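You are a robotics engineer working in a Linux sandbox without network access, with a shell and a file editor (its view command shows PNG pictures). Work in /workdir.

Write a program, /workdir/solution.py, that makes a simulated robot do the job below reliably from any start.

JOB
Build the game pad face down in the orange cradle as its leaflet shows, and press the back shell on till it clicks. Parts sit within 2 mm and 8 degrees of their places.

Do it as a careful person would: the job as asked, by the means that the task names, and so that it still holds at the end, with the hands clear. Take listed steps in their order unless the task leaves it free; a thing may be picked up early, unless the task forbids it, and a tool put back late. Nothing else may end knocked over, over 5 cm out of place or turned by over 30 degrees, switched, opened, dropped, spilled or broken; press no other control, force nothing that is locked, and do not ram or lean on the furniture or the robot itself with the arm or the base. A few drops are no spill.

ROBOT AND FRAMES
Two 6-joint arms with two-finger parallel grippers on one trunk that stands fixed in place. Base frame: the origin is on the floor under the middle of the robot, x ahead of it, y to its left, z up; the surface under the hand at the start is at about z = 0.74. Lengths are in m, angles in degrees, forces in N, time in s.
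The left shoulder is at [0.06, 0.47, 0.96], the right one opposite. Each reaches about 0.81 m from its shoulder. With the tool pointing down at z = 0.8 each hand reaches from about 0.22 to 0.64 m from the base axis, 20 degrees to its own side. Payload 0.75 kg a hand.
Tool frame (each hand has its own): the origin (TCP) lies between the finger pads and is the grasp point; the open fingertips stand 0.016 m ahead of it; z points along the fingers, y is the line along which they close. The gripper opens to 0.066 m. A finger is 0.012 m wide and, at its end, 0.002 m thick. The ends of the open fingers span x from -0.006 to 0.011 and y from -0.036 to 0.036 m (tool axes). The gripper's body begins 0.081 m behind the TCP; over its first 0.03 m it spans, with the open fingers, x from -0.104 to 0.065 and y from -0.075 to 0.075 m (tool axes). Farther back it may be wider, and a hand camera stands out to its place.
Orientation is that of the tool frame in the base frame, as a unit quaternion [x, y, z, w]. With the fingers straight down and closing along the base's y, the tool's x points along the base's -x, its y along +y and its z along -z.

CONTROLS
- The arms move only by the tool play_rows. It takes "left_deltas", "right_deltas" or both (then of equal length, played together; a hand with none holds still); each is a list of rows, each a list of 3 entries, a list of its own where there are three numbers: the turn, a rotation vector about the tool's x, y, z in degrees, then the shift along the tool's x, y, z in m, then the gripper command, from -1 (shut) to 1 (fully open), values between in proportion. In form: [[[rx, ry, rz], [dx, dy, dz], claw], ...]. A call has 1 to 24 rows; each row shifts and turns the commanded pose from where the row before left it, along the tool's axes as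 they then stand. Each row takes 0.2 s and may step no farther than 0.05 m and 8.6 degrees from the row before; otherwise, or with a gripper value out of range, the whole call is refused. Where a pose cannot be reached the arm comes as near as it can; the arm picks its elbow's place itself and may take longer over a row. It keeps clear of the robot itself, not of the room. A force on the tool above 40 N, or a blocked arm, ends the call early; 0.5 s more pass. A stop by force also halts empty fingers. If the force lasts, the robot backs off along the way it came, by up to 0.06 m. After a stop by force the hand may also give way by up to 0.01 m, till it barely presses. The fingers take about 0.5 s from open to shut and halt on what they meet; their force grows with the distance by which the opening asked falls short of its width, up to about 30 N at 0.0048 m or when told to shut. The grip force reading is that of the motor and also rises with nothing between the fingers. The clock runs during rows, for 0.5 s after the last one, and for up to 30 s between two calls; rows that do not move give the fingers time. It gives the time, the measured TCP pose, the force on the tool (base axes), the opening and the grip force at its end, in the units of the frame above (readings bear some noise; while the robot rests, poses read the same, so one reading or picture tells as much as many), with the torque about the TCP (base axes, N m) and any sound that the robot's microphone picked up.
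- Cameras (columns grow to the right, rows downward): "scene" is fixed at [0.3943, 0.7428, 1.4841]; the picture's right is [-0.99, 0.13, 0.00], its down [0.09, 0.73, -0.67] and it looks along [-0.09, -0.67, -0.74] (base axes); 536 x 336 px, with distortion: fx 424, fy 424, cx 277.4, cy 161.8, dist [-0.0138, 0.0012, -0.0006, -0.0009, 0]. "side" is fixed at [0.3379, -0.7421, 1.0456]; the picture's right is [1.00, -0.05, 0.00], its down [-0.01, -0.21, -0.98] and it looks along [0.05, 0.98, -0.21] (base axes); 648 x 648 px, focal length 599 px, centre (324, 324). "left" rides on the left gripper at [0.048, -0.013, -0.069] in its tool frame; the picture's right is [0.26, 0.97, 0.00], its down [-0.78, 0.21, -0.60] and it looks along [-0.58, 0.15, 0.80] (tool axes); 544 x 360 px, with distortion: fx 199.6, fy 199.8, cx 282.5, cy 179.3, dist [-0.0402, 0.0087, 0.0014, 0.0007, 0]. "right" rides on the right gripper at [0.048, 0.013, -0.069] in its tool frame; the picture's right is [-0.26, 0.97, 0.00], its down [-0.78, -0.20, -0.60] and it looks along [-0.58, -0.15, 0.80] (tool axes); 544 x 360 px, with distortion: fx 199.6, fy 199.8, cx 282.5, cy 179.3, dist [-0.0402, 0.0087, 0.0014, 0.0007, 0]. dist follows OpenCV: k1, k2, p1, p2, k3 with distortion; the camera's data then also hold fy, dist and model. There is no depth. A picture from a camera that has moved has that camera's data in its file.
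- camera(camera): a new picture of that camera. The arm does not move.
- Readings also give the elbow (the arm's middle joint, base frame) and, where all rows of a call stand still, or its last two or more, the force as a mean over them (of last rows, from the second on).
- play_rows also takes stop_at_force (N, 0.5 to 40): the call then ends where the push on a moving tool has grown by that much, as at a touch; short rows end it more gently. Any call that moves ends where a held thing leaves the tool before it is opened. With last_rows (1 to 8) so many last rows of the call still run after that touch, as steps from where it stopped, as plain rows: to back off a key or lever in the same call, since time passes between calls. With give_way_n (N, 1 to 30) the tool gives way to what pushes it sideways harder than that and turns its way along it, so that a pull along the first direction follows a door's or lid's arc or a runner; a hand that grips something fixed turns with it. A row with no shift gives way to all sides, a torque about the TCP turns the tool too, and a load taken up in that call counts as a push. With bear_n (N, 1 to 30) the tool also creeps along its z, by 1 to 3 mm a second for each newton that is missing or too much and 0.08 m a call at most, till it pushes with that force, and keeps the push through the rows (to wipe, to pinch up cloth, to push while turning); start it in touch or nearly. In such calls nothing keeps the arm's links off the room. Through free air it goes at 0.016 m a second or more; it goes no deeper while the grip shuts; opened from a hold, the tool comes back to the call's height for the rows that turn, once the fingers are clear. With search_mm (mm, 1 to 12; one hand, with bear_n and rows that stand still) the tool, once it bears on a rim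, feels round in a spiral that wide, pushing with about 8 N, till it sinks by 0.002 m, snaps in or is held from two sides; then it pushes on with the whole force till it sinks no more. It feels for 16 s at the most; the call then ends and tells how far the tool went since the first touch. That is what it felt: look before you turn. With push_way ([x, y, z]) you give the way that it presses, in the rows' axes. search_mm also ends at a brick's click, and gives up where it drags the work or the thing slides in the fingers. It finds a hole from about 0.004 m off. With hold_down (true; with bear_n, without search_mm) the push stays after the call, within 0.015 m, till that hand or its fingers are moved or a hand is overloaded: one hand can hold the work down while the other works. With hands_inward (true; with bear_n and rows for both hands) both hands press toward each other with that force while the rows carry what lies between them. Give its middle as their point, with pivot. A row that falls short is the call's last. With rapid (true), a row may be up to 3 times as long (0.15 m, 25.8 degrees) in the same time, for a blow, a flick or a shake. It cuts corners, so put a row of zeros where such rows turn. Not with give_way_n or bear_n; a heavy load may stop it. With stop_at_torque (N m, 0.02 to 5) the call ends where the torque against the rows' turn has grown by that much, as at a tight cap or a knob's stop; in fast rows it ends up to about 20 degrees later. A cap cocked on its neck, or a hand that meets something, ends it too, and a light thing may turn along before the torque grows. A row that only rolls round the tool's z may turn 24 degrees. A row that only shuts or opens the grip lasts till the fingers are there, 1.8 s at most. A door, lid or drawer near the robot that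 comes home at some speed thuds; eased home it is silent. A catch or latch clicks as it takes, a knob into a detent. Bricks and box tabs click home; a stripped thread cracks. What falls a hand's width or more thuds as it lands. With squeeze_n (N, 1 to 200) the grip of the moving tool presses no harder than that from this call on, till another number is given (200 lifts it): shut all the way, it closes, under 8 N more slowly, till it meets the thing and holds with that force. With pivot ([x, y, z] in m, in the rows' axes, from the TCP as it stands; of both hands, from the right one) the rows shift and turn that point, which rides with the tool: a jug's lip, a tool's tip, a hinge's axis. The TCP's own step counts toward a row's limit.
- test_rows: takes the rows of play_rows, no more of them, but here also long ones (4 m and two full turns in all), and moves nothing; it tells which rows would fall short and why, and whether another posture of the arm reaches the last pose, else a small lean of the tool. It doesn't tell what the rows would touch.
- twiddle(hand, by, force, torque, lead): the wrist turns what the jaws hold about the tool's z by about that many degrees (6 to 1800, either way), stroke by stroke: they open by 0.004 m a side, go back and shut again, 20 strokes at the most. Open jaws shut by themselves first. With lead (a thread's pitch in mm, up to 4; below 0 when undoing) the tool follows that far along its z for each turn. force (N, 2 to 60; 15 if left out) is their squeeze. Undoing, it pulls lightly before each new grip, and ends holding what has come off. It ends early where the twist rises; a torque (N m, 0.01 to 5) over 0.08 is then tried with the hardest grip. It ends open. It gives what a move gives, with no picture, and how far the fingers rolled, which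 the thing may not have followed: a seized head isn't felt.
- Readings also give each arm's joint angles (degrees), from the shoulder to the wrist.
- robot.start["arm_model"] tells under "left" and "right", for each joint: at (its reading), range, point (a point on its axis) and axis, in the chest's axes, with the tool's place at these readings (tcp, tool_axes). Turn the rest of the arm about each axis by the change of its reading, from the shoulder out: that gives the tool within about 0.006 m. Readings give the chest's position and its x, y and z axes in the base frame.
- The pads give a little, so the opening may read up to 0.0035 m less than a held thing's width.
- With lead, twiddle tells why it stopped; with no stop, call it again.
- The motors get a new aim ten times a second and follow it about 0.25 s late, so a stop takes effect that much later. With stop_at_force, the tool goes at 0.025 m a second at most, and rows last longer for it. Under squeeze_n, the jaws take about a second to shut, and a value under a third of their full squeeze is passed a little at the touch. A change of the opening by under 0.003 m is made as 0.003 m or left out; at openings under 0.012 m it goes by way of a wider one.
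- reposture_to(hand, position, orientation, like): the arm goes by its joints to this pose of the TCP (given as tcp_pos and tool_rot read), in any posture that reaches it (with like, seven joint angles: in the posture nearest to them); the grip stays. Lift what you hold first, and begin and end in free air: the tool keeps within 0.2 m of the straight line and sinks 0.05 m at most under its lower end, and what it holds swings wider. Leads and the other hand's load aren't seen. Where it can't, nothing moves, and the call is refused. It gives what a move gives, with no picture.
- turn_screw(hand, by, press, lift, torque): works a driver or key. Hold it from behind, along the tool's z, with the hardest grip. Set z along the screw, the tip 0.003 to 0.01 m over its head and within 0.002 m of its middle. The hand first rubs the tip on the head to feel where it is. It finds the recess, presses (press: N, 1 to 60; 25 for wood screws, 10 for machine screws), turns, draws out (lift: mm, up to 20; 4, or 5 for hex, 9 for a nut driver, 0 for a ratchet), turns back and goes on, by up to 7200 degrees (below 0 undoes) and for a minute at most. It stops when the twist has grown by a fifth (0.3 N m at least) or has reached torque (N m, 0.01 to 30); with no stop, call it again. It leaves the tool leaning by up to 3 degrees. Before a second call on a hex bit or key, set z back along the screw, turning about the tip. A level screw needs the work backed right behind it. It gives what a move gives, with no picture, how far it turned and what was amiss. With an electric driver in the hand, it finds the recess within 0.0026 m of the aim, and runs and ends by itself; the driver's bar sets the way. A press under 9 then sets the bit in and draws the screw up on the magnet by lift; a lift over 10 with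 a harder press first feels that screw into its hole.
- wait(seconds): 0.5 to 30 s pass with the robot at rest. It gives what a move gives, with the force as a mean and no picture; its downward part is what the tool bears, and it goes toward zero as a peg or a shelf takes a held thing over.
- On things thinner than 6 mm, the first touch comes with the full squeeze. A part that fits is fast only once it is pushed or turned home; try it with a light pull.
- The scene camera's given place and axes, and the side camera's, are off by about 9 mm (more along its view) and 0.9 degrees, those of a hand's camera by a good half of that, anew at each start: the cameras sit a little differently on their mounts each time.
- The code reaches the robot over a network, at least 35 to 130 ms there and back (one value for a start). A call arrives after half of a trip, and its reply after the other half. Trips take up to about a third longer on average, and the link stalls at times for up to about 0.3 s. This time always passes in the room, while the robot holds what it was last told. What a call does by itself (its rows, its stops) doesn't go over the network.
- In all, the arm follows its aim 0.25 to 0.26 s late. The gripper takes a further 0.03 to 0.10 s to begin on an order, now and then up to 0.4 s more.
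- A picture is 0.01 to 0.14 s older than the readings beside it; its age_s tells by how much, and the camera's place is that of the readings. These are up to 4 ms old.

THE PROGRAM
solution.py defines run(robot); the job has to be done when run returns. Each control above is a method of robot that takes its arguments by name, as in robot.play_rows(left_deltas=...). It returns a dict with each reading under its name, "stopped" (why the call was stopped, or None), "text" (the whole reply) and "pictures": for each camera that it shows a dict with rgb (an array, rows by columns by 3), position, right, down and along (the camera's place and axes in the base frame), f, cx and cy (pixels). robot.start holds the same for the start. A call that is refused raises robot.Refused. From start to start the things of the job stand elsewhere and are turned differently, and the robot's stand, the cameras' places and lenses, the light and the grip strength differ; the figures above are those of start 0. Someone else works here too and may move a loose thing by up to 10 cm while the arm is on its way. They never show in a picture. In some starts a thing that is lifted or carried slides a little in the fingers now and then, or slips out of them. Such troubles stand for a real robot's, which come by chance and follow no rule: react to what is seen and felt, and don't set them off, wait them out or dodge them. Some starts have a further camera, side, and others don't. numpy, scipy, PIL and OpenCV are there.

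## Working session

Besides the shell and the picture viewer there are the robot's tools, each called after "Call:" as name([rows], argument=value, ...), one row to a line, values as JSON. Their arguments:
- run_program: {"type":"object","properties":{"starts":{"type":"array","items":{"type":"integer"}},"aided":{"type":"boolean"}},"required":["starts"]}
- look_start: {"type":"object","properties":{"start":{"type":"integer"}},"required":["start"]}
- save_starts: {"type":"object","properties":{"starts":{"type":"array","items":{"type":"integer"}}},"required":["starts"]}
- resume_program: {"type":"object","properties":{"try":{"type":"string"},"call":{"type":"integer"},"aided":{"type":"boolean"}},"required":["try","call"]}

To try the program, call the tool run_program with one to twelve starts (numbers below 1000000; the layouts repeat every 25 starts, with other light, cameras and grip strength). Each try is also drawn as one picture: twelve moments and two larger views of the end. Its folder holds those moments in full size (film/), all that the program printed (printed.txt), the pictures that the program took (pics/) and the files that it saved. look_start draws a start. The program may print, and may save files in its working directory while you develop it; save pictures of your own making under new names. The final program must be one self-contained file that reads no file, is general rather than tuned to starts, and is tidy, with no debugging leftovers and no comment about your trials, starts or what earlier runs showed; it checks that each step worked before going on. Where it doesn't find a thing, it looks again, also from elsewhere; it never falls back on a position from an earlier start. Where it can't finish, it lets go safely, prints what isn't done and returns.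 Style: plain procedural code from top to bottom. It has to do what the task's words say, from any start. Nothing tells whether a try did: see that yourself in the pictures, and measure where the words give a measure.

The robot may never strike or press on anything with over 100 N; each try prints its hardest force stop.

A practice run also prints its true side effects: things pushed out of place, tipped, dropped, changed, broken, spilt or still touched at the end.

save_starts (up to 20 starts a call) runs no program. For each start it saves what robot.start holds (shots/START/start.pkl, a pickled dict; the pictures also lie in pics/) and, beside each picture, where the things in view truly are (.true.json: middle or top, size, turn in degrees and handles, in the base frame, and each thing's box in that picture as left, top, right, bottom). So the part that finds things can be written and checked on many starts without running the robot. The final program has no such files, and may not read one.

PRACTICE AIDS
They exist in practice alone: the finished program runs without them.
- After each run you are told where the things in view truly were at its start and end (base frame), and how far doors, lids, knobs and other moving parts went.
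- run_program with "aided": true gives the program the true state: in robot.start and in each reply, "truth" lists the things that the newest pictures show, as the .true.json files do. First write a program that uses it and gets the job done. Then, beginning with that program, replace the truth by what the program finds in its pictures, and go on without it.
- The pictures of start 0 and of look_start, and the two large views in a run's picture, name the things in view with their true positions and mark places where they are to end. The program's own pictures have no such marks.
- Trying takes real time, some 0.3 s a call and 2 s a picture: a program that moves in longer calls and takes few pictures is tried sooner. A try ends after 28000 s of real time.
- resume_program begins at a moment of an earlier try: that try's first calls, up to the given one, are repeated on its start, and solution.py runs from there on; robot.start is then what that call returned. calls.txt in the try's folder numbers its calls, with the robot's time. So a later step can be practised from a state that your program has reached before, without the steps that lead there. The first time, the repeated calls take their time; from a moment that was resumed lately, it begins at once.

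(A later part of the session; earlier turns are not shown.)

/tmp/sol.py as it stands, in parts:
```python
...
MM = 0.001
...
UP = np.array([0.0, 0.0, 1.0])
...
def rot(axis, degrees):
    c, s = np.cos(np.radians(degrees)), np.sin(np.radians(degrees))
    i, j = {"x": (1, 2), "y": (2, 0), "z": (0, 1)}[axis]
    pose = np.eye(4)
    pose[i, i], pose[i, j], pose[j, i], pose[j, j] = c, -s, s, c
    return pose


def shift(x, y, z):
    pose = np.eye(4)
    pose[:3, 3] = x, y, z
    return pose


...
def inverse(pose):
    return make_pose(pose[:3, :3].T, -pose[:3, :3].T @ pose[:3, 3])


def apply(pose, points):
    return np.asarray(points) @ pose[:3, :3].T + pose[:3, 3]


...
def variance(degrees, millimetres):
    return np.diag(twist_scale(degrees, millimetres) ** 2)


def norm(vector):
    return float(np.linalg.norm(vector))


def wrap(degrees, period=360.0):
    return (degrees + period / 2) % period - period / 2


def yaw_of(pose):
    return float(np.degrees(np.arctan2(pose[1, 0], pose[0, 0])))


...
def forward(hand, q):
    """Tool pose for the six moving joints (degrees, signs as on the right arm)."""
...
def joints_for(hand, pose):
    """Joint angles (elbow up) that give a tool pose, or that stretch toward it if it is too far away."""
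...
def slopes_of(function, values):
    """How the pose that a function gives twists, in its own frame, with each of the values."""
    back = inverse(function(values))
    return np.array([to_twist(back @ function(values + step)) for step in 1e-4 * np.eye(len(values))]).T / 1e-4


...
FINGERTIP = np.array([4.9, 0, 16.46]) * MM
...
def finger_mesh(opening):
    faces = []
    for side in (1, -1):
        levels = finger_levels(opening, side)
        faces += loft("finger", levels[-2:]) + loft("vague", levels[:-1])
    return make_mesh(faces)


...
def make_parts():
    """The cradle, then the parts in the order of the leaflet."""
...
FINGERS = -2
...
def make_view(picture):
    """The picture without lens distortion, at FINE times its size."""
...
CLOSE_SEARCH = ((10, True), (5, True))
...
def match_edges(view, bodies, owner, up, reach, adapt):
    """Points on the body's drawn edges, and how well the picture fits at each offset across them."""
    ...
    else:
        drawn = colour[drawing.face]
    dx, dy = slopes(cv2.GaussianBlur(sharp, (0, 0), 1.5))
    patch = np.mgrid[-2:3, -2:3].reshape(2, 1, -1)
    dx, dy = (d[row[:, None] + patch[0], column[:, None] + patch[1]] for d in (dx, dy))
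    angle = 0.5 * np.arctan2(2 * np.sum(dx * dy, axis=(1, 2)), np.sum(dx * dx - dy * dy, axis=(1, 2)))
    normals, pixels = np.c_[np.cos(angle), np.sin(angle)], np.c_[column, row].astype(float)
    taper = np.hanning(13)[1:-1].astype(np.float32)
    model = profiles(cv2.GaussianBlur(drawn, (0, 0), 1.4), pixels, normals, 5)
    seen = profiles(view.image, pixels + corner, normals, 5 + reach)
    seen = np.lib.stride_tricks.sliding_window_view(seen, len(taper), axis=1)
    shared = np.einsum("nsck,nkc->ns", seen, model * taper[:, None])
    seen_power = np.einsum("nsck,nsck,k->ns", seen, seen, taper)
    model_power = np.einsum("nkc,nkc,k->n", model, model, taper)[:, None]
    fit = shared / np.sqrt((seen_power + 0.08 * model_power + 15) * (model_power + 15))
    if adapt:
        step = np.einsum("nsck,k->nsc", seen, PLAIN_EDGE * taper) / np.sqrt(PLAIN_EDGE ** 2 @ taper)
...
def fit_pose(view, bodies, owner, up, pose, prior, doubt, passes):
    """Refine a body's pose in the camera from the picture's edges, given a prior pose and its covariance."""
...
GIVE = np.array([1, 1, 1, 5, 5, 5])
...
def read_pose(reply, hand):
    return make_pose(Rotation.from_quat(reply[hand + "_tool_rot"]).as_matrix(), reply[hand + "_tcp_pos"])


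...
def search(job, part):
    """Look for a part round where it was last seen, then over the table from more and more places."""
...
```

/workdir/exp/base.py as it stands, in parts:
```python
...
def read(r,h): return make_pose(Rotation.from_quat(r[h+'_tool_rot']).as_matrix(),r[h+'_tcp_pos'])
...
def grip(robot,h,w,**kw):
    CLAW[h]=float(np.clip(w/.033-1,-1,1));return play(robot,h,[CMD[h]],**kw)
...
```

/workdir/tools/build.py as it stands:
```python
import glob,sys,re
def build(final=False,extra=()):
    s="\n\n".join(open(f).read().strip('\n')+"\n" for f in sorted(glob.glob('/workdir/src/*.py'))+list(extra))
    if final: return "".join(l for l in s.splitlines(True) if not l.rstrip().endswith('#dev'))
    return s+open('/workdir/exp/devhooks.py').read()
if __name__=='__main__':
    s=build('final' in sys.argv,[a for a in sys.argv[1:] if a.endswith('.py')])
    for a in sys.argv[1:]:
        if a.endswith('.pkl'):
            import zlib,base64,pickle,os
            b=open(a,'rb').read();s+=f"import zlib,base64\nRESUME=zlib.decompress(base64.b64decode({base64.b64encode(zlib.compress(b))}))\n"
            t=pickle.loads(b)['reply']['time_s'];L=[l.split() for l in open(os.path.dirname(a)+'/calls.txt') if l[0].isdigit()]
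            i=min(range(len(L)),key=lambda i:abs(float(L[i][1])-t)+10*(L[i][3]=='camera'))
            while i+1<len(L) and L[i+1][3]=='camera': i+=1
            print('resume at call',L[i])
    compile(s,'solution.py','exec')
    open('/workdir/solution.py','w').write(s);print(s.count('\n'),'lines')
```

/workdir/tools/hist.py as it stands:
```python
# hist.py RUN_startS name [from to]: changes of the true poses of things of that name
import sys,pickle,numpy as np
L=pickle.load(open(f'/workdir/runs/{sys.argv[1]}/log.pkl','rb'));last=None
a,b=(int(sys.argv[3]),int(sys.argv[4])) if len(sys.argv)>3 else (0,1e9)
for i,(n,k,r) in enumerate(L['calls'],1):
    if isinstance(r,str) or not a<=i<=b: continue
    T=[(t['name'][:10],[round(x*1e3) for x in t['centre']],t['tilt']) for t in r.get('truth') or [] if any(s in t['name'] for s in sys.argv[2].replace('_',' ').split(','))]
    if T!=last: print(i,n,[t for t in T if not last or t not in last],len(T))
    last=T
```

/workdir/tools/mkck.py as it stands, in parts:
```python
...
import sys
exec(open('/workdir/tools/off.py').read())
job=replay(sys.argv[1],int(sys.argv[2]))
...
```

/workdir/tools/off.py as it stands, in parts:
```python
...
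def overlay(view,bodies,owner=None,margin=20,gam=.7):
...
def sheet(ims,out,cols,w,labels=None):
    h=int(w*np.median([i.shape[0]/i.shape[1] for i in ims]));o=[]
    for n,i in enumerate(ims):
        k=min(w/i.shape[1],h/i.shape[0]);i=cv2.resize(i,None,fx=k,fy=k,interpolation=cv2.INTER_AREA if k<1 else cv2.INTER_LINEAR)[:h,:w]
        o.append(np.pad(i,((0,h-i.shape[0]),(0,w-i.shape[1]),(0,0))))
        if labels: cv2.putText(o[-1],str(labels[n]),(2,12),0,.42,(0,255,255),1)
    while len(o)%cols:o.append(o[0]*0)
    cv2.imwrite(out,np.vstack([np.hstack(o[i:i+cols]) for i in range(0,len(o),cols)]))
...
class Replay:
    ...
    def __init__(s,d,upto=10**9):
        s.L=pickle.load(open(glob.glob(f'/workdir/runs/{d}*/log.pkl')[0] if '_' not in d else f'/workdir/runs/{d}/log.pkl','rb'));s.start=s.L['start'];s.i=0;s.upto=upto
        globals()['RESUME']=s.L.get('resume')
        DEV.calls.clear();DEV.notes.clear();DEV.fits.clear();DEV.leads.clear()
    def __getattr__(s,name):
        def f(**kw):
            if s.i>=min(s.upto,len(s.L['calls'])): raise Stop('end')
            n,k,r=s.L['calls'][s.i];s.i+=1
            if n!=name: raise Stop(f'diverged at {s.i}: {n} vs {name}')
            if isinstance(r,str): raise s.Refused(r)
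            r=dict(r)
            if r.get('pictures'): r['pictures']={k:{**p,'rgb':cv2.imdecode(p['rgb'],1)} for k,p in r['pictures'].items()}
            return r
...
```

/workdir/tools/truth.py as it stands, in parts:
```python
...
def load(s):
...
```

```bash
cd /workdir && export OMP_NUM_THREADS=1 OPENBLAS_NUM_THREADS=1; cat > /tmp/t.py <<'EOF'
exec(open('/workdir/tools/off.py').read())
P={p.name:p for p in make_parts()}
import collections,re
src=re.search(r'def match_edges.*?\n\n\n',_src,re.S)[0]
src=src.replace("cv2.GaussianBlur(drawn, (0, 0), 1.4)","cv2.GaussianBlur(np.maximum(drawn,0)**G, (0, 0), 1.4)**(1/G)")
exec(src)
R=collections.defaultdict(list);rng=np.random.default_rng(0)
for d in sorted(glob.glob('/workdir/runs/02[147]_*')):
    L=pickle.load(open(d+'/log.pkl','rb'));best={}
    for f in L['fits']:
        if f['what']=='track' and f['fit']['share']>.6 and f['fit']['count']>20 and not (f['held']==f['name'] and 'pad' in f['name']):
            best.setdefault((f['name'].replace('first ','second '),'held' if f['held']==f['name'] else 'far' if norm(f['prior'][:3,3])>.19 else 'near'),[]).append(f)
    for k,F in best.items():
        f=F[rng.integers(len(F))];c=f['call'];n=f['name']
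        pic=dict(next(iter(L['calls'][c-1][2]['pictures'].values())));pic['rgb']=cv2.imdecode(pic['rgb'],1);v=make_view(pic);v.image*=f['gains']
        o=[];mesh=SimpleNamespace(**vars(P[n].mesh));mesh.light=0. if k[1]=='held' and P[n].kind=='key' else 1.
        for G in (1,2.2,3.5):
            B=[(0,mesh,f['fit']['pose']),(FINGERS,finger_mesh(f['opening']),f['eye'])]+[(1,P[m].mesh,f['world']@T) for m,T in f['others'].items() if m!=n and norm((f['world']@T-f['prior'])[:3,3])<.09]
            fit=fit_pose(v,B,0,f['world'][:3,2],f['fit']['pose'],f['prior'],variance(1.5,1),CLOSE_SEARCH[1:])
            o.append((fit.share,fit.quality,(norm(fit.pose[:3,3])-norm(f['prior'][:3,3]))*1e3) if fit else (0,0,0))
        R[k].append(o)
for k,v in sorted(R.items()):
    v=np.array(v);print(f"{k[0]:22}{k[1]:5}",len(v),v[...,0].mean(0),v[...,1].mean(0),v[...,2].mean(0))
EOF
time python /tmp/t.py
```

```text
back shell            far   36 [0.92 0.91 0.88] [0.59 0.57 0.53] [-0.73 -1.18 -1.48]
back shell            held  34 [0.96 0.96 0.96] [0.75 0.75 0.75] [ 0.26  0.1  -0.07]
back shell            near  34 [0.95 0.95 0.94] [0.67 0.67 0.66] [-0.33 -0.55 -0.77]
button contact pad    far   36 [0.92 0.95 0.96] [0.62 0.67 0.69] [-0.42 -0.29 -0.12]
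button contact pad    near  34 [0.92 0.92 0.91] [0.6  0.62 0.57] [-0.12  0.14  0.37]
circuit board         far   28 [0.85 0.84 0.82] [0.47 0.46 0.42] [-0.26 -0.14 -0.02]
circuit board         held  34 [0.75 0.75 0.73] [0.39 0.39 0.36] [0.4  0.37 0.33]
circuit board         near  34 [0.84 0.83 0.81] [0.49 0.48 0.43] [0.13 0.33 0.48]
cradle                far   36 [0.94 0.93 0.91] [0.59 0.58 0.53] [0.29 0.29 0.23]
cradle                near  36 [0.88 0.88 0.87] [0.44 0.43 0.4 ] [0.42 0.42 0.39]
direction contact pad far   36 [0.91 0.94 0.95] [0.66 0.7  0.71] [0.17 0.4  0.64]
direction contact pad near  34 [0.94 0.94 0.94] [0.7  0.73 0.67] [0.15 0.52 0.91]
direction key         far   36 [0.9  0.87 0.81] [0.71 0.58 0.44] [-0.55 -0.88 -0.82]
direction key         held  35 [0.84 0.84 0.83] [0.61 0.6  0.59] [-0.56 -1.26 -1.86]
direction key         near  35 [0.93 0.93 0.92] [0.7  0.68 0.64] [-1.3  -1.92 -2.51]
front shell           far   36 [0.93 0.93 0.92] [0.63 0.64 0.6 ] [-0.07 -0.32 -0.5 ]
front shell           held  36 [0.89 0.88 0.84] [0.59 0.56 0.44] [-0.03 -0.15 -0.29]
front shell           near  36 [0.88 0.89 0.87] [0.57 0.57 0.5 ] [ 0.01 -0.13 -0.29]
menu contact pad      far   36 [0.97 0.98 0.98] [0.74 0.78 0.77] [-0.08  0.23  0.51]
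menu contact pad      near  34 [0.94 0.95 0.95] [0.68 0.72 0.67] [-0.09  0.45  0.99]
orange button         far   34 [0.98 0.99 0.99] [0.71 0.77 0.72] [-0.31 -0.19 -0.03]
orange button         held  35 [0.95 0.96 0.94] [0.66 0.65 0.63] [-1.24 -1.25 -1.21]
orange button         near  35 [0.93 0.93 0.9 ] [0.62 0.6  0.57] [-1.84 -1.49 -1.13]
purple button         far   36 [1.   0.99 0.98] [0.76 0.73 0.64] [-0.06 -0.14 -0.16]
purple button         held  34 [0.9  0.9  0.88] [0.63 0.62 0.59] [-1.1  -1.13 -1.17]
purple button         near  34 [0.89 0.86 0.84] [0.52 0.48 0.45] [-1.34 -1.34 -1.27]
second menu key       far   36 [0.99 0.99 0.97] [0.7  0.71 0.61] [-0.12  0.03  0.16]
second menu key       held  36 [0.93 0.94 0.94] [0.53 0.55 0.54] [0.12 0.23 0.33]
second menu key       near  36 [0.97 0.97 0.95] [0.7  0.68 0.63] [-0.25  0.56  1.27]
teal button           far   34 [0.99 0.99 0.98] [0.74 0.73 0.66] [-0.09 -0.16 -0.17]
teal button           held  35 [0.91 0.9  0.89] [0.64 0.64 0.62] [-1.16 -1.19 -1.22]
teal button           near  35 [0.95 0.94 0.91] [0.64 0.63 0.6 ] [-1.57 -1.39 -1.15]
white button          far   34 [0.89 0.89 0.92] [0.58 0.69 0.72] [-0.37 -0.26 -0.08]
white button          held  34 [0.93 0.93 0.92] [0.72 0.72 0.72] [-1.84 -1.37 -0.92]
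white button          near  34 [0.95 0.95 0.95] [0.8  0.81 0.82] [-2.4  -1.6  -0.76]
real	2m5.152s
user	2m15.694s
sys	0m1.520s
```

```bash
cd /workdir && export OMP_NUM_THREADS=1 OPENBLAS_NUM_THREADS=1; python tools/hist.py 027_start316 back_shell,front_shell 368 408; cat > /tmp/t.py <<'EOF'
exec(open('/workdir/tools/off.py').read())
import re
for d in sorted(glob.glob('/workdir/runs/02[0147]_*')):
    T=open(d+'/notes.txt').read()
    if 'PRESS' not in T: continue
    L=pickle.load(open(d+'/log.pkl','rb'));S=T.split('===== back shell')[-1]
    c=[int(x) for x in re.findall(r'\[(\d+)\] PRESS',S)];r=L['calls'][c[0]-1];hand=[k for k in r[1] if 'deltas' in k][0][:-7]
    q=joints_for(hand,read_pose(r[2],hand));F=np.array(r[2][hand+'_contact_force']);Fr=(rot('z',-q[0])[:3,:3]@F)
    tip=lambda a:forward(hand,a)@shift(*FINGERTIP)
    J=(rot('z',-q[0])@tip(q))[:3,:3]@slopes_of(tip,q)[3:];C=J*GIVE@J.T;K=np.linalg.inv(C)[:,2]
    def tr(c):
        t={t['name']:t for t in L['calls'][c-1][2]['truth']};return (np.array(t['back shell']['centre'])*1e3-np.r_[np.array(t['front shell']['centre'][:2])*1e3,774]).round().astype(int).tolist()+[round(wrap(t['back shell']['yaw']-90,180))] if 'front shell' in t and 'back shell' in t else None
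    g=int(re.findall(r'\[(\d+)\]\s+lower',S)[-1])
    print(d[-12:],len(c),q[[1,2,4]].round(),Fr.round(),(K/K[2]*Fr[2]).round(),tr(g),tr(g+1),tr(g+2),tr(c[0]-1))
EOF
python /tmp/t.py
```

```text
368 camera [('front shel', [513, -115, 763], 0), ('back shell', [467, -114, 805], 0)] 2
369 play_rows [('back shell', [514, -115, 795], 0)] 2
370 play_rows [('back shell', [512, -115, 785], 0)] 2
371 camera [('back shell', [512, -115, 784], 0)] 2
372 play_rows [('back shell', [512, -115, 779], 0)] 2
373 play_rows [('back shell', [514, -114, 779], 0)] 2
374 play_rows [('back shell', [514, -114, 775], 0)] 2
376 play_rows [('back shell', [516, -114, 776], 1)] 2
383 play_rows [('back shell', [517, -114, 775], 4)] 2
384 play_rows [('front shel', [513, -114, 763], 0), ('back shell', [518, -114, 775], 4)] 2
387 play_rows [('front shel', [513, -115, 763], 0), ('back shell', [513, -115, 775], 0)] 2
393 play_rows [('front shel', [514, -115, 763], 0), ('back shell', [514, -114, 775], 1)] 2
394 play_rows [('back shell', [514, -114, 774], 1)] 2
397 play_rows [('back shell', [514, -114, 775], 1)] 2
398 play_rows [('front shel', [513, -115, 763], 0), ('back shell', [512, -115, 775], 0)] 2
404 play_rows [('back shell', [514, -114, 774], 0)] 2
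405 play_rows [('back shell', [513, -115, 774], 0)] 2
020_start113 2 [52. 59. 58.] [-7. -1. 14.] [-10.  -0.  14.] [0, 0, 1, 0] [0, 0, 1, 0] [-1, 0, 1, 0] [0, 0, 1, 0]
020_start114 2 [51. 58. 66.] [-4. -0. 16.] [-10.  -0.  16.] [1, 1, 1, 0] [1, 1, 1, 0] [1, 1, 1, 0] [1, 1, 1, 0]
020_start115 3 [57. 51. 50.] [-6.  1. 12.] [-12.   1.  12.] [0, 0, 1, 0] [0, 0, 1, 0] [0, 0, 1, 0] [0, 0, 1, 0]
020_start118 2 [52. 59. 53.] [-6. -0. 13.] [-10.  -0.  13.] [1, 1, 1, 0] [0, 1, 1, 0] [0, 1, 1, 0] [0, 1, 1, 0]
020_start119 2 [51. 59. 62.] [-6.  1. 15.] [-9.  0. 15.] [0, 1, 1, 0] [0, 1, 1, 0] [0, 1, 1, 0] [0, 1, 1, 0]
020_start120 2 [55. 53. 49.] [-9.  1. 13.] [-12.  -0.  13.] [1, 1, 1, 0] [0, 0, 1, 0] [0, 0, 1, 0] [1, 1, 1, 0]
020_start122 3 [47. 66. 65.] [-11.  -1.  14.] [-7. -0. 14.] [1, 0, 2, 0] [1, 0, 1, 0] [1, 0, 1, 0] [1, 0, 1, 0]
020_start123 2 [56. 52. 51.] [-6. -0. 12.] [-11.  -0.  12.] [1, 0, 1, 0] [1, 0, 1, 0] [1, 0, 1, 0] [1, 0, 1, 0]
021_start100 3 [53. 56. 61.] [-7. -0. 14.] [-10.  -0.  14.] [0, -1, 1, 0] [0, -1, 1, 0] [0, -1, 1, 0] [0, 0, 1, 0]
021_start103 2 [55. 55. 53.] [-5. -0. 13.] [-11.  -1.  13.] [1, -1, 1, 0] [1, -1, 1, 0] [1, -1, 1, 0] [1, -1, 1, 0]
021_start104 2 [53. 58. 56.] [-8.  0. 15.] [-11.   0.  15.] [0, 0, 1, 0] [0, 0, 1, 0] [0, 0, 1, 0] [0, 1, 1, 0]
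021_start108 2 [51. 60. 57.] [-12.   1.  14.] [-10.   0.  14.] [0, -1, 1, 0] [0, 0, 1, 1] [0, 0, 1, 1] [0, -1, 1, 1]
021_start116 2 [51. 59. 63.] [-5.  0. 15.] [-9. -0. 15.] [0, 0, 1, 0] [0, 0, 1, 0] [0, 0, 1, 0] [0, 0, 1, 0]
021_start117 3 [53. 56. 68.] [-6.  1. 15.] [-9.  0. 15.] [1, 1, 1, 0] [1, 1, 1, 0] [1, 1, 1, 0] [1, 1, 1, 0]
021_start121 3 [53. 55. 58.] [-9. -1. 14.] [-10.  -0.  14.] [0, 0, 1, 0] [0, 0, 1, 0] [-1, 0, 1, 0] [0, 1, 1, 0]
021_start124 3 [52. 59. 55.] [-7. -0. 14.] [-11.  -1.  14.] [1, 1, 1, 0] [0, 1, 1, 0] [0, 1, 1, 0] [0, 1, 1, 0]
021_start143 2 [56. 51. 63.] [-2. -1. 13.] [-9.  0. 13.] [0, 0, 1, 0] [0, 0, 1, 0] [0, 0, 1, 0] [1, 0, 1, 0]
021_start145 3 [55. 54. 48.] [-6.  1. 11.] [-11.  -0.  11.] [0, 1, 1, 0] [0, 1, 1, 0] [0, 0, 1, 0] [0, 1, 1, 0]
021_start147 3 [47. 66. 65.] [-3. -0. 14.] [-7. -0. 14.] [0, 0, 1, 0] [1, 0, 1, 0] [1, 0, 1, 0] [1, 0, 1, 0]
024_start201 8 [53. 56. 68.] [-8.  1. 14.] [-8.  0. 14.] [0, 3, 3, 0] [0, 3, 1, 0] [0, 3, 1, 0] [0, 3, 1, 0]
024_start205 2 [54. 57. 49.] [-10.  -1.  13.] [-12.  -1.  13.] [0, 0, 1, 0] [0, 0, 1, 0] [0, 0, 1, 0] [1, -1, 1, 0]
024_start206 2 [50. 61. 64.] [-5. -0. 12.] [-7. -0. 12.] [1, 0, 1, 0] [0, 0, 1, 0] [0, 0, 1, 0] [1, 0, 1, 0]
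024_start207 3 [42. 77. 61.] [-7. -1. 14.] [-6. -0. 14.] [0, 0, 1, 0] [0, 0, 1, 0] [0, 0, 1, 0] [1, 0, 1, 0]
024_start209 3 [51. 59. 64.] [-4.  2. 14.] [-9.  0. 14.] [1, 1, 1, 0] [0, 0, 1, 0] [1, 0, 1, 0] [1, 0, 1, 0]
024_start210 2 [51. 60. 57.] [-5. -0. 13.] [-9.  0. 13.] [0, -1, 1, 0] [0, 0, 1, 0] [0, 0, 1, 0] [1, -1, 1, 0]
024_start211 3 [51. 59. 65.] [-5. -0. 14.] [-9.  0. 14.] [1, 0, 2, 0] [1, 0, 1, 0] [1, 0, 1, 0] [1, 0, 1, 0]
024_start212 2 [51. 60. 56.] [-7.  1. 14.] [-10.   0.  14.] [0, 0, 1, 0] [0, 0, 1, 0] [0, 0, 1, 0] [1, -1, 1, 0]
024_start213 2 [52. 58. 59.] [-8. -2. 14.] [-10.  -0.  14.] [0, 0, 1, 0] [0, 0, 1, 0] [0, 0, 1, 0] [0, 0, 1, 0]
024_start214 2 [51. 59. 65.] [-0. -0. 12.] [-7. -0. 12.] [0, 1, 1, 0] [0, 1, 1, 0] [0, 1, 1, 0] [0, 1, 1, 0]
024_start215 2 [56. 53. 49.] [-8. -0. 13.] [-12.   0.  13.] [0, 0, 1, 0] [0, 0, 1, 0] [-1, 0, 1, 0] [0, 1, 1, 0]
024_start219 3 [51. 59. 62.] [-5. -1. 14.] [-9.  0. 14.] [1, 0, 1, 0] [-1, 0, 1, 0] [-1, 0, 1, 0] [0, 0, 1, 0]
027_start300 2 [53. 56. 62.] [-8.  1. 14.] [-9. -0. 14.] [1, 0, 1, 0] [1, 0, 1, 0] [1, 0, 1, 0] [1, 0, 1, 0]
027_start302 3 [51. 60. 63.] [-4.  0. 14.] [-9. -0. 14.] [1, -2, 2, 0] [0, 0, 1, 0] [0, 0, 1, 0] [0, 1, 1, 0]
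027_start303 2 [58. 47. 61.] [-9.  2. 12.] [-10.   0.  12.] [1, -1, 2, 0] [1, -1, 1, 0] [1, -1, 1, 0] [1, -1, 1, 0]
027_start304 2 [54. 56. 59.] [-6.  1. 14.] [-11.   1.  14.] [0, -1, 1, 0] [0, -1, 1, 0] [0, -1, 1, 0] [0, 0, 1, 0]
027_start308 3 [51. 60. 57.] [-6. -0. 15.] [-11.   0.  15.] [1, -1, 1, 0] [0, -1, 1, 0] [0, -1, 1, 0] [1, -1, 1, 0]
027_start316 12 [51. 58. 63.] [-10.  -1.  12.] [-8. -0. 12.] [1, 1, 1, 0] [1, 1, 1, 0] [3, 1, 2, 0] [3, 1, 2, 0]
027_start318 2 [52. 59. 54.] [-8. -1. 13.] [-10.  -0.  13.] [1, 1, 1, 0] [0, 0, 1, 0] [0, 0, 1, 0] [1, 1, 1, 0]
027_start320 2 [57. 50. 53.] [-10.   0.  13.] [-12.   1.  13.] [-1, 0, 1, 0] [-1, 0, 1, 0] [-1, 0, 1, 0] [0, 0, 1, 0]
027_start321 2 [50. 63. 49.] [-10.  -1.  13.] [-11.  -0.  13.] [1, 0, 1, 0] [1, 1, 1, 0] [1, 1, 1, 0] [1, 1, 1, 0]
027_start322 2 [47. 67. 64.] [-8. -1. 12.] [-6. -0. 12.] [-1, 0, 1, 0] [-1, 0, 1, 0] [0, 0, 1, 0] [0, 0, 1, 0]
027_start323 3 [58. 49. 55.] [-8.  1. 13.] [-12.   1.  13.] [1, 0, 1, 0] [1, 0, 1, 0] [1, 0, 1, 0] [0, 0, 1, 0]
```

```bash
cd /workdir && export OMP_NUM_THREADS=1 OPENBLAS_NUM_THREADS=1; cat > tools/gate.py <<'EOF'
exec(open('/workdir/tools/off.py').read())
import re,collections
P={p.name:p for p in make_parts()};R=collections.defaultdict(list)
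for d in sorted(sum((glob.glob(f'/workdir/runs/{r}_*') for r in sys.argv[2:]),[])):
    T=open(d+'/notes.txt').read();L=pickle.load(open(d+'/log.pkl','rb'));name=None;lines=T.split('\n')
    for i,l in enumerate(lines):
        m=re.match(r'\[\d+\] plan (.*) (left|right) \((.*?)\) lean (\S+)',l)
        if m: name,hand,grip,lean=m.groups()
        m=re.match(r'\[(\d+)\] at gate \[(.*?)\] TRUE \[(.*?)\]',l)
        if m and re.search(sys.argv[1],name):
            c=int(m[1]);tw=np.array(m[2].split(),float);tr=np.array(m[3].split(','),float);p=P[name]
            F=[f for f in L['fits'] if f['call']<=c and f['name']==name][-1]
            sh=[t for t in L['calls'][c-1][2]['truth'] if t['name']=='front shell']
            if not sh: continue
            S=shift(*sh[0]['centre'][:2],.751)@rot('z',-90);seat=S@p.seat
            W=inverse(F['world'])@F['fit']['pose'];turn=rot('z',round(wrap(yaw_of(W)+90)/180)*180)
            est=(seat@turn)[:3,:3]@tw[3:];true=tr-apply(seat,p.size*UP/2)*1e3
            sight=W[:3,3]-inverse(F['world'])[:3,3];sight/=norm(sight);e=est-true
            nxt=[x for x in lines[i+1:i+40] if 'lower' in x or 'rub' in x or 'track' in x];n=0
            for x in nxt:
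                if 'track' in x: break
                n+='rub' in x
            k=[j for j,x in enumerate(nxt) if 'lower' not in x][0]
            h=float(re.search(r'lower \[(.*?)\]',nxt[k-1])[1].split()[5])
            R[name,grip.split(', ')[-1]].append((int(lean),e@sight,norm(e-sight*(e@sight)),F['fit']['quality'],F['opening']*1e3,n,h,d[-12:],c))
for k,v in sorted(R.items()):
    print(k,len(v))
    for r in sorted(v):
        if r[5]>1 or abs(r[1])>1.6: print('  ',r[0],np.array(r[1:7]),*r[7:])
    a=np.array([r[:7] for r in v],float)
    for nm,s in (('lean<-15',a[:,0]<-15),('mid',abs(a[:,0])<15),('lean>15',a[:,0]>15)):
        if s.any(): print('  ',nm,s.sum(),'along',a[s,1].mean().round(2),a[s,1].std().round(2),'perp',a[s,2].mean().round(2),'q',a[s,3].mean().round(2),'rubs',a[s,5].mean().round(2))
EOF
python tools/gate.py "contact|board" 020 021 024 027
```

```text
('button contact pad', '38') 43
   -27 [-2.22  0.18  0.22 36.1   0.    1.92] 024_start215 413
   -27 [-1.88  0.43  0.3  35.7   1.    5.05] 027_start323 401
   -19 [-1.51  0.94  0.34 35.7   3.    3.36] 024_start214 349
   0 [-1.34  0.55  0.43 35.9   2.    5.57] 024_start207 332
   10 [-1.73  0.61  0.39 36.1   0.    1.62] 024_start205 368
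   10 [-0.64  0.79  0.53 36.3   3.    5.49] 021_start103 330
   10 [ 0.31  0.9   0.48 35.8   5.    4.98] 027_start318 350
   10 [ 2.94  1.38  0.37 35.4   0.    1.48] 027_start308 351
   27 [-0.44  0.88  0.58 35.7   3.    3.55] 027_start321 340
   lean<-15 9 along -1.36 0.44 perp 0.48 q 0.29 rubs 0.44
   mid 26 along -0.52 0.94 perp 0.63 q 0.44 rubs 0.65
   lean>15 8 along -0.59 0.25 perp 0.63 q 0.47 rubs 0.38
('circuit board', '13.8') 18
   10 [-0.54  0.63  0.48 13.1   2.    7.78] 024_start210 391
   34 [-3.93  0.64  0.36 12.8   5.    9.71] 027_start320 460
   lean<-15 5 along -0.45 0.42 perp 0.52 q 0.27 rubs 0.2
   mid 6 along -0.78 0.43 perp 0.56 q 0.39 rubs 0.33
   lean>15 7 along -0.71 1.47 perp 0.59 q 0.42 rubs 0.71
('circuit board', '27.8') 26
   -27 [-0.12  0.44  0.42 27.    3.    6.81] 020_start123 378
   -19 [-0.34  0.38  0.42 27.2   2.    6.56] 021_start104 375
   -19 [ 0.21  0.4   0.45 26.9   3.    7.2 ] 021_start143 381
   -10 [-0.64  0.69  0.44 26.9   2.    6.92] 027_start322 376
   -10 [-0.43  0.49  0.46 27.    2.    6.43] 024_start219 392
   -10 [ 0.1   0.56  0.31 27.    4.    6.8 ] 020_start119 403
   lean<-15 11 along -0.23 0.39 perp 0.51 q 0.45 rubs 0.73
   mid 15 along -0.29 0.48 perp 0.58 q 0.41 rubs 0.53
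('direction contact pad', '38') 43
   -27 [-1.68  0.34  0.31 35.6   0.    1.39] 027_start323 376
   -27 [-1.61  0.92  0.28 35.9   1.    5.06] 020_start123 327
   -19 [-1.91  0.83  0.34 35.8   0.    1.6 ] 027_start322 325
   -19 [-1.7   0.81  0.39 35.8   1.    2.83] 027_start320 405
   -19 [-1.62  0.69  0.38 35.9   1.    3.  ] 020_start120 334
   0 [-1.61  0.65  0.55 35.7   0.    1.31] 024_start209 329
   27 [-1.71  0.33  0.48 35.9   1.    5.64] 027_start308 320
   lean<-15 10 along -1.41 0.34 perp 0.67 q 0.38 rubs 0.5
   mid 18 along -0.68 0.56 perp 0.54 q 0.49 rubs 0.0
   lean>15 15 along -0.94 0.4 perp 0.58 q 0.54 rubs 0.2
('menu contact pad', '26') 13
   -27 [-2.99  0.57  0.49 23.7   5.    6.33] 027_start320 295
   -27 [-2.77  0.81  0.48 24.2   1.    5.37] 027_start308 282
   -27 [-2.56  0.52  0.47 23.7   5.    6.5 ] 027_start320 306
   -27 [-2.53  0.23  0.45 23.7   5.    6.23] 027_start320 316
   -27 [-2.44  0.37  0.44 23.7   5.    5.71] 027_start320 326
   -27 [-2.13  0.04  0.45 24.3   1.    5.72] 021_start145 313
   -27 [-1.93  0.09  0.39 23.9   2.    5.69] 020_start120 285
   -19 [-1.64  0.51  0.46 24.1   1.    4.64] 024_start209 283
   lean<-15 9 along -2.26 0.51 perp 0.46 q 0.46 rubs 2.89
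   mid 1 along -0.73 0.0 perp 0.35 q 0.73 rubs 0.0
   lean>15 3 along -0.62 0.59 perp 0.56 q 0.77 rubs 0.33
('menu contact pad', '36') 37
   -27 [-1.32  0.83  0.3  33.5   3.    4.76] 024_start205 314
   -27 [-1.08  0.73  0.41 35.4   5.    5.21] 024_start215 299
   -27 [-0.43  1.32  0.44 33.5   5.    4.23] 024_start215 288
   -27 [-0.42  0.52  0.43 35.4   5.    5.05] 024_start215 312
   -27 [-0.1   0.66  0.42 35.4   4.    4.35] 024_start215 323
   -19 [-2.28  0.65  0.46 33.3   5.    5.2 ] 027_start322 293
   -19 [-1.98  0.53  0.4  33.    0.    1.39] 021_start147 294
   -19 [-1.65  0.65  0.34 33.7   1.    5.29] 020_start118 268
   -19 [-1.64  0.49  0.37 33.    0.    0.99] 024_start212 284
   -19 [-1.61  0.07  0.37 33.    0.    0.85] 027_start318 273
   -19 [-1.33  0.58  0.29 33.    3.    5.45] 021_start100 251
   -19 [-1.05  0.7   0.42 32.8   2.    4.41] 021_start143 282
   -19 [-0.94  0.88  0.39 33.6   4.    5.3 ] 021_start121 260
   -19 [-0.1   0.72  0.42 33.5   2.    4.7 ] 021_start124 329
   -10 [-1.99  0.94  0.39 32.9   1.    5.08] 024_start219 281
   -10 [-1.75  0.43  0.37 33.1   1.    5.79] 024_start210 299
   -10 [-1.64  0.2   0.42 33.5   4.    5.91] 020_start113 244
   10 [-0.76  0.74  0.66 33.2   2.    4.72] 024_start207 279
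   lean<-15 20 along -1.04 0.63 perp 0.65 q 0.4 rubs 2.0
   mid 16 along -0.86 0.6 perp 0.58 q 0.45 rubs 0.88
   lean>15 1 along -0.57 0.0 perp 0.94 q 0.41 rubs 0.0
```

```bash
cd /workdir && export OMP_NUM_THREADS=1 OPENBLAS_NUM_THREADS=1; cat > /tmp/t.py <<'EOF'
exec(open('/workdir/tools/off.py').read())
import re,collections,os
P={p.name:p for p in make_parts()};C=[]
for d in sorted(glob.glob('/workdir/runs/02[147]_*')):
    T=open(d+'/notes.txt').read();L=pickle.load(open(d+'/log.pkl','rb'));name=None;lines=T.split('\n');seen=set()
    for i,l in enumerate(lines):
        m=re.match(r'\[\d+\] plan (.*) (left|right) \((.*?)\) lean (\S+)',l)
        if m: name,hand,grip,lean=m.groups()
        m=re.match(r'\[(\d+)\] at gate \[(.*?)\] TRUE \[(.*?)\]',l)
        if m and 'contact' in name and name not in seen:
            seen.add(name)
            c=int(m[1]);tw=np.array(m[2].split(),float);tr=np.array(m[3].split(','),float);p=P[name]
            F=[f for f in L['fits'] if f['call']<=c and f['name']==name][-1]
            sh=[t for t in L['calls'][c-1][2]['truth'] if t['name']=='front shell']
            if not sh: continue
            S=shift(*sh[0]['centre'][:2],.751)@rot('z',-90);seat=S@p.seat
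            W=inverse(F['world'])@F['fit']['pose'];turn=rot('z',round(wrap(yaw_of(W)+90)/180)*180)
            est=(seat@turn)[:3,:3]@tw[3:];true=tr-apply(seat,p.size*UP/2)*1e3
            sight=W[:3,3]-inverse(F['world'])[:3,3];sight/=norm(sight);e=est-true
            t=[t for t in L['calls'][c-1][2]['truth'] if t['name']==name][0]
            C.append(dict(F=F,pic=next(iter(L['calls'][F['call']-1][2]['pictures'].values())),e=e@sight,lean=int(lean),grip=grip,d=d[-12:],t=t))
pickle.dump(C,open('/tmp/padcases.pkl','wb'));print(len(C))
for c in C[:6]: print(c['F']['opening'],c['grip'],c['t'])
EOF
python /tmp/t.py; python tools/edges.py /tmp/b.png 3 500 027_start320:292:menu_contact 027_start323:399:button_contact 024_start205:311:menu_contact 027_start323:373:direction_contact 027_start322:290:menu_contact 027_start320:457:board
```

```text
102
0.033 0, 6.5, 1, 90, 36 {'name': 'menu contact pad', 'centre': [0.458, 0.035, 0.771], 'size': [0.036, 0.026, 0.004], 'yaw': -90.0, 'tilt': 1, 'foot_top_z': [0.769, 0.774]}
0.0357 0, 10, 1, 90, 38 {'name': 'direction contact pad', 'centre': [0.463, -0.01, 0.771], 'size': [0.038, 0.046, 0.004], 'yaw': 90.0, 'tilt': 1, 'foot_top_z': [0.769, 0.774]}
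0.0357 0, -10, 1, 90, 38 {'name': 'button contact pad', 'centre': [0.464, 0.08, 0.771], 'size': [0.038, 0.046, 0.004], 'yaw': 90.0, 'tilt': 0, 'foot_top_z': [0.769, 0.773]}
0.0244 -7, 0, 1, 180, 26 {'name': 'menu contact pad', 'centre': [0.508, 0.035, 0.772], 'size': [0.036, 0.026, 0.004], 'yaw': -90.0, 'tilt': 1, 'foot_top_z': [0.77, 0.775]}
0.0363 0, 6, 1, 90, 38 {'name': 'direction contact pad', 'centre': [0.513, -0.011, 0.772], 'size': [0.038, 0.046, 0.004], 'yaw': 89.0, 'tilt': 0, 'foot_top_z': [0.77, 0.774]}
0.0363 0, 10, 1, 90, 38 {'name': 'button contact pad', 'centre': [0.513, 0.08, 0.771], 'size': [0.038, 0.046, 0.004], 'yaw': -90.0, 'tilt': 0, 'foot_top_z': [0.768, 0.773]}Traceback (most recent call last):
  File "/workdir/tools/edges.py", line 16, in <module>
    f=max([f for f in L['fits'] if f['call']==int(c) and name in f['name']],key=lambda f:f['fit']['quality'])
ValueError: max() iterable argument is empty
```

View /tmp/b.png

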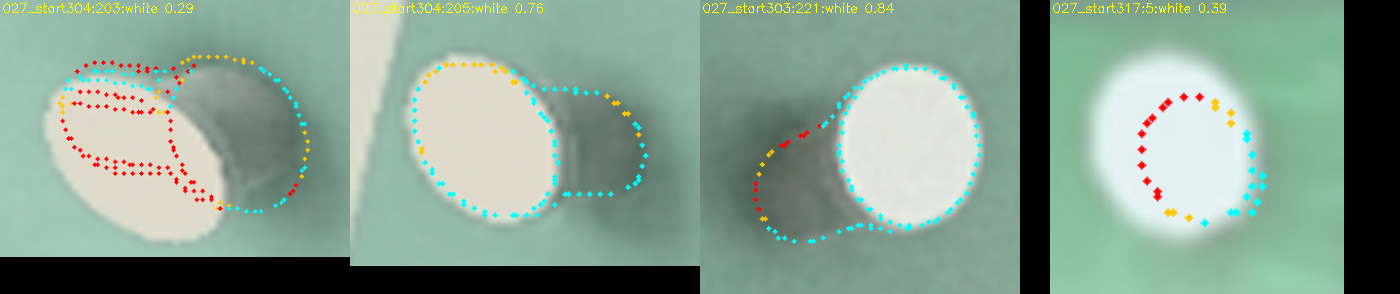

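```bash
cd /workdir && export OMP_NUM_THREADS=1 OPENBLAS_NUM_THREADS=1; cat > /tmp/t.py <<'EOF'
exec(open('/workdir/tools/off.py').read())
import collections
P={p.name:p for p in make_parts()};C=pickle.load(open('/tmp/padcases.pkl','rb'))
V=[(.4,0,0),(.8,0,0),(1.2,0,0),(.4,.2,0),(.4,.4,0),(.4,0,1),(.8,.2,.5),(.8,.4,.5)]
R=collections.defaultdict(list);ims=[];lab=[]
for c in C:
    f=c['F'];n=f['name'];pic=dict(c['pic']);pic['rgb']=cv2.imdecode(pic['rgb'],1);v=make_view(pic);v.image*=f['gains'];p=P[n];o=[]
    across=np.abs((inverse(f['eye'])@f['fit']['pose'])[1,:3]).argmax()
    for dl,al,zs in V:
        s=np.ones(3);s[across]=min(1,(f['opening']+dl*MM)/p.size[across]);st=1-s[across];s[1-across]+=al*st;s[2]+=zs*st
        mesh=SimpleNamespace(**vars(p.mesh));mesh.start,mesh.end,mesh.middle=mesh.start*s,mesh.end*s,mesh.middle*s
        B=[(0,mesh,f['fit']['pose']),(FINGERS,finger_mesh(f['opening']),f['eye'])]+[(1,P[m].mesh,f['world']@T) for m,T in f['others'].items() if m!=n and norm((f['world']@T-f['prior'])[:3,3])<.07]
        fit=fit_pose(v,B,0,f['world'][:3,2],f['fit']['pose'],f['prior'],variance(2,3),CLOSE_SEARCH)
        o.append((fit.quality,(norm(fit.pose[:3,3])-norm(f['prior'][:3,3]))*1e3+c['e']))
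        if len(o)==1 and c['lean']<-20 and len(ims)<6: B[0]=(0,mesh,fit.pose);ims.append(overlay(v,B[:2],0,10));lab.append(f"{c['d']} {fit.quality:.2f} {f['opening']}")
    R[n,c['grip'][-2:],c['lean']<-15].append(o)
for k,v in sorted(R.items()):
    v=np.array(v);print(k,len(v),'\n  q',v[...,0].mean(0),'\n  e',v[...,1].mean(0),v[...,1].std(0))
sheet(ims,'/tmp/a.png',3,520,lab)
EOF
time python /tmp/t.py
```

```text
('button contact pad', '38', False) 26 
  q [0.45 0.44 0.41 0.43 0.41 0.45 0.45 0.44] 
  e [-0.97 -0.34  0.32 -0.63 -0.28 -0.85 -0.06  0.19] [0.68 0.56 0.56 0.8  0.92 0.67 0.61 0.7 ]
('button contact pad', '38', True) 8 
  q [0.3  0.28 0.26 0.3  0.31 0.3  0.29 0.3 ] 
  e [-2.22 -1.48 -0.77 -1.96 -1.72 -1.93 -1.2  -0.99] [0.59 0.58 0.65 0.54 0.51 0.59 0.56 0.57]
('direction contact pad', '38', False) 28 
  q [0.51 0.51 0.47 0.48 0.45 0.51 0.51 0.5 ] 
  e [-1.05 -0.48  0.13 -0.72 -0.33 -0.95 -0.15  0.13] [0.55 0.66 0.82 0.53 0.59 0.54 0.56 0.5 ]
('direction contact pad', '38', True) 6 
  q [0.39 0.37 0.35 0.4  0.4  0.4  0.39 0.39] 
  e [-2.23 -1.59 -0.93 -1.95 -1.71 -1.91 -1.15 -0.98] [0.56 0.64 0.62 0.52 0.55 0.49 0.43 0.47]
('menu contact pad', '26', False) 3 
  q [0.76 0.69 0.59 0.72 0.65 0.75 0.74 0.76] 
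  e [-1.05 -0.5   0.04 -0.37  0.32 -0.9   0.01  0.47] [0.22 0.33 0.46 0.26 0.46 0.24 0.37 0.42]
('menu contact pad', '26', True) 5 
  q [0.48 0.47 0.46 0.49 0.49 0.49 0.48 0.48] 
  e [-1.41 -0.16  0.89 -1.19 -0.95 -1.1   0.02  0.21] [0.9  0.97 0.99 1.   0.91 0.94 1.03 0.92]
('menu contact pad', '36', False) 12 
  q [0.45 0.43 0.42 0.45 0.45 0.45 0.45 0.45] 
  e [-1.15 -0.31  0.55 -0.89 -0.67 -1.   -0.06  0.15] [0.54 0.6  0.69 0.55 0.57 0.53 0.57 0.57]
('menu contact pad', '36', True) 14 
  q [0.39 0.39 0.4  0.4  0.4  0.41 0.39 0.4 ] 
  e [-1.45 -0.51  0.43 -1.31 -1.16 -1.21 -0.36 -0.22] [0.58 0.53 0.51 0.56 0.57 0.55 0.52 0.5 ]
real	0m57.439s
user	0m58.188s
sys	0m0.228s
```

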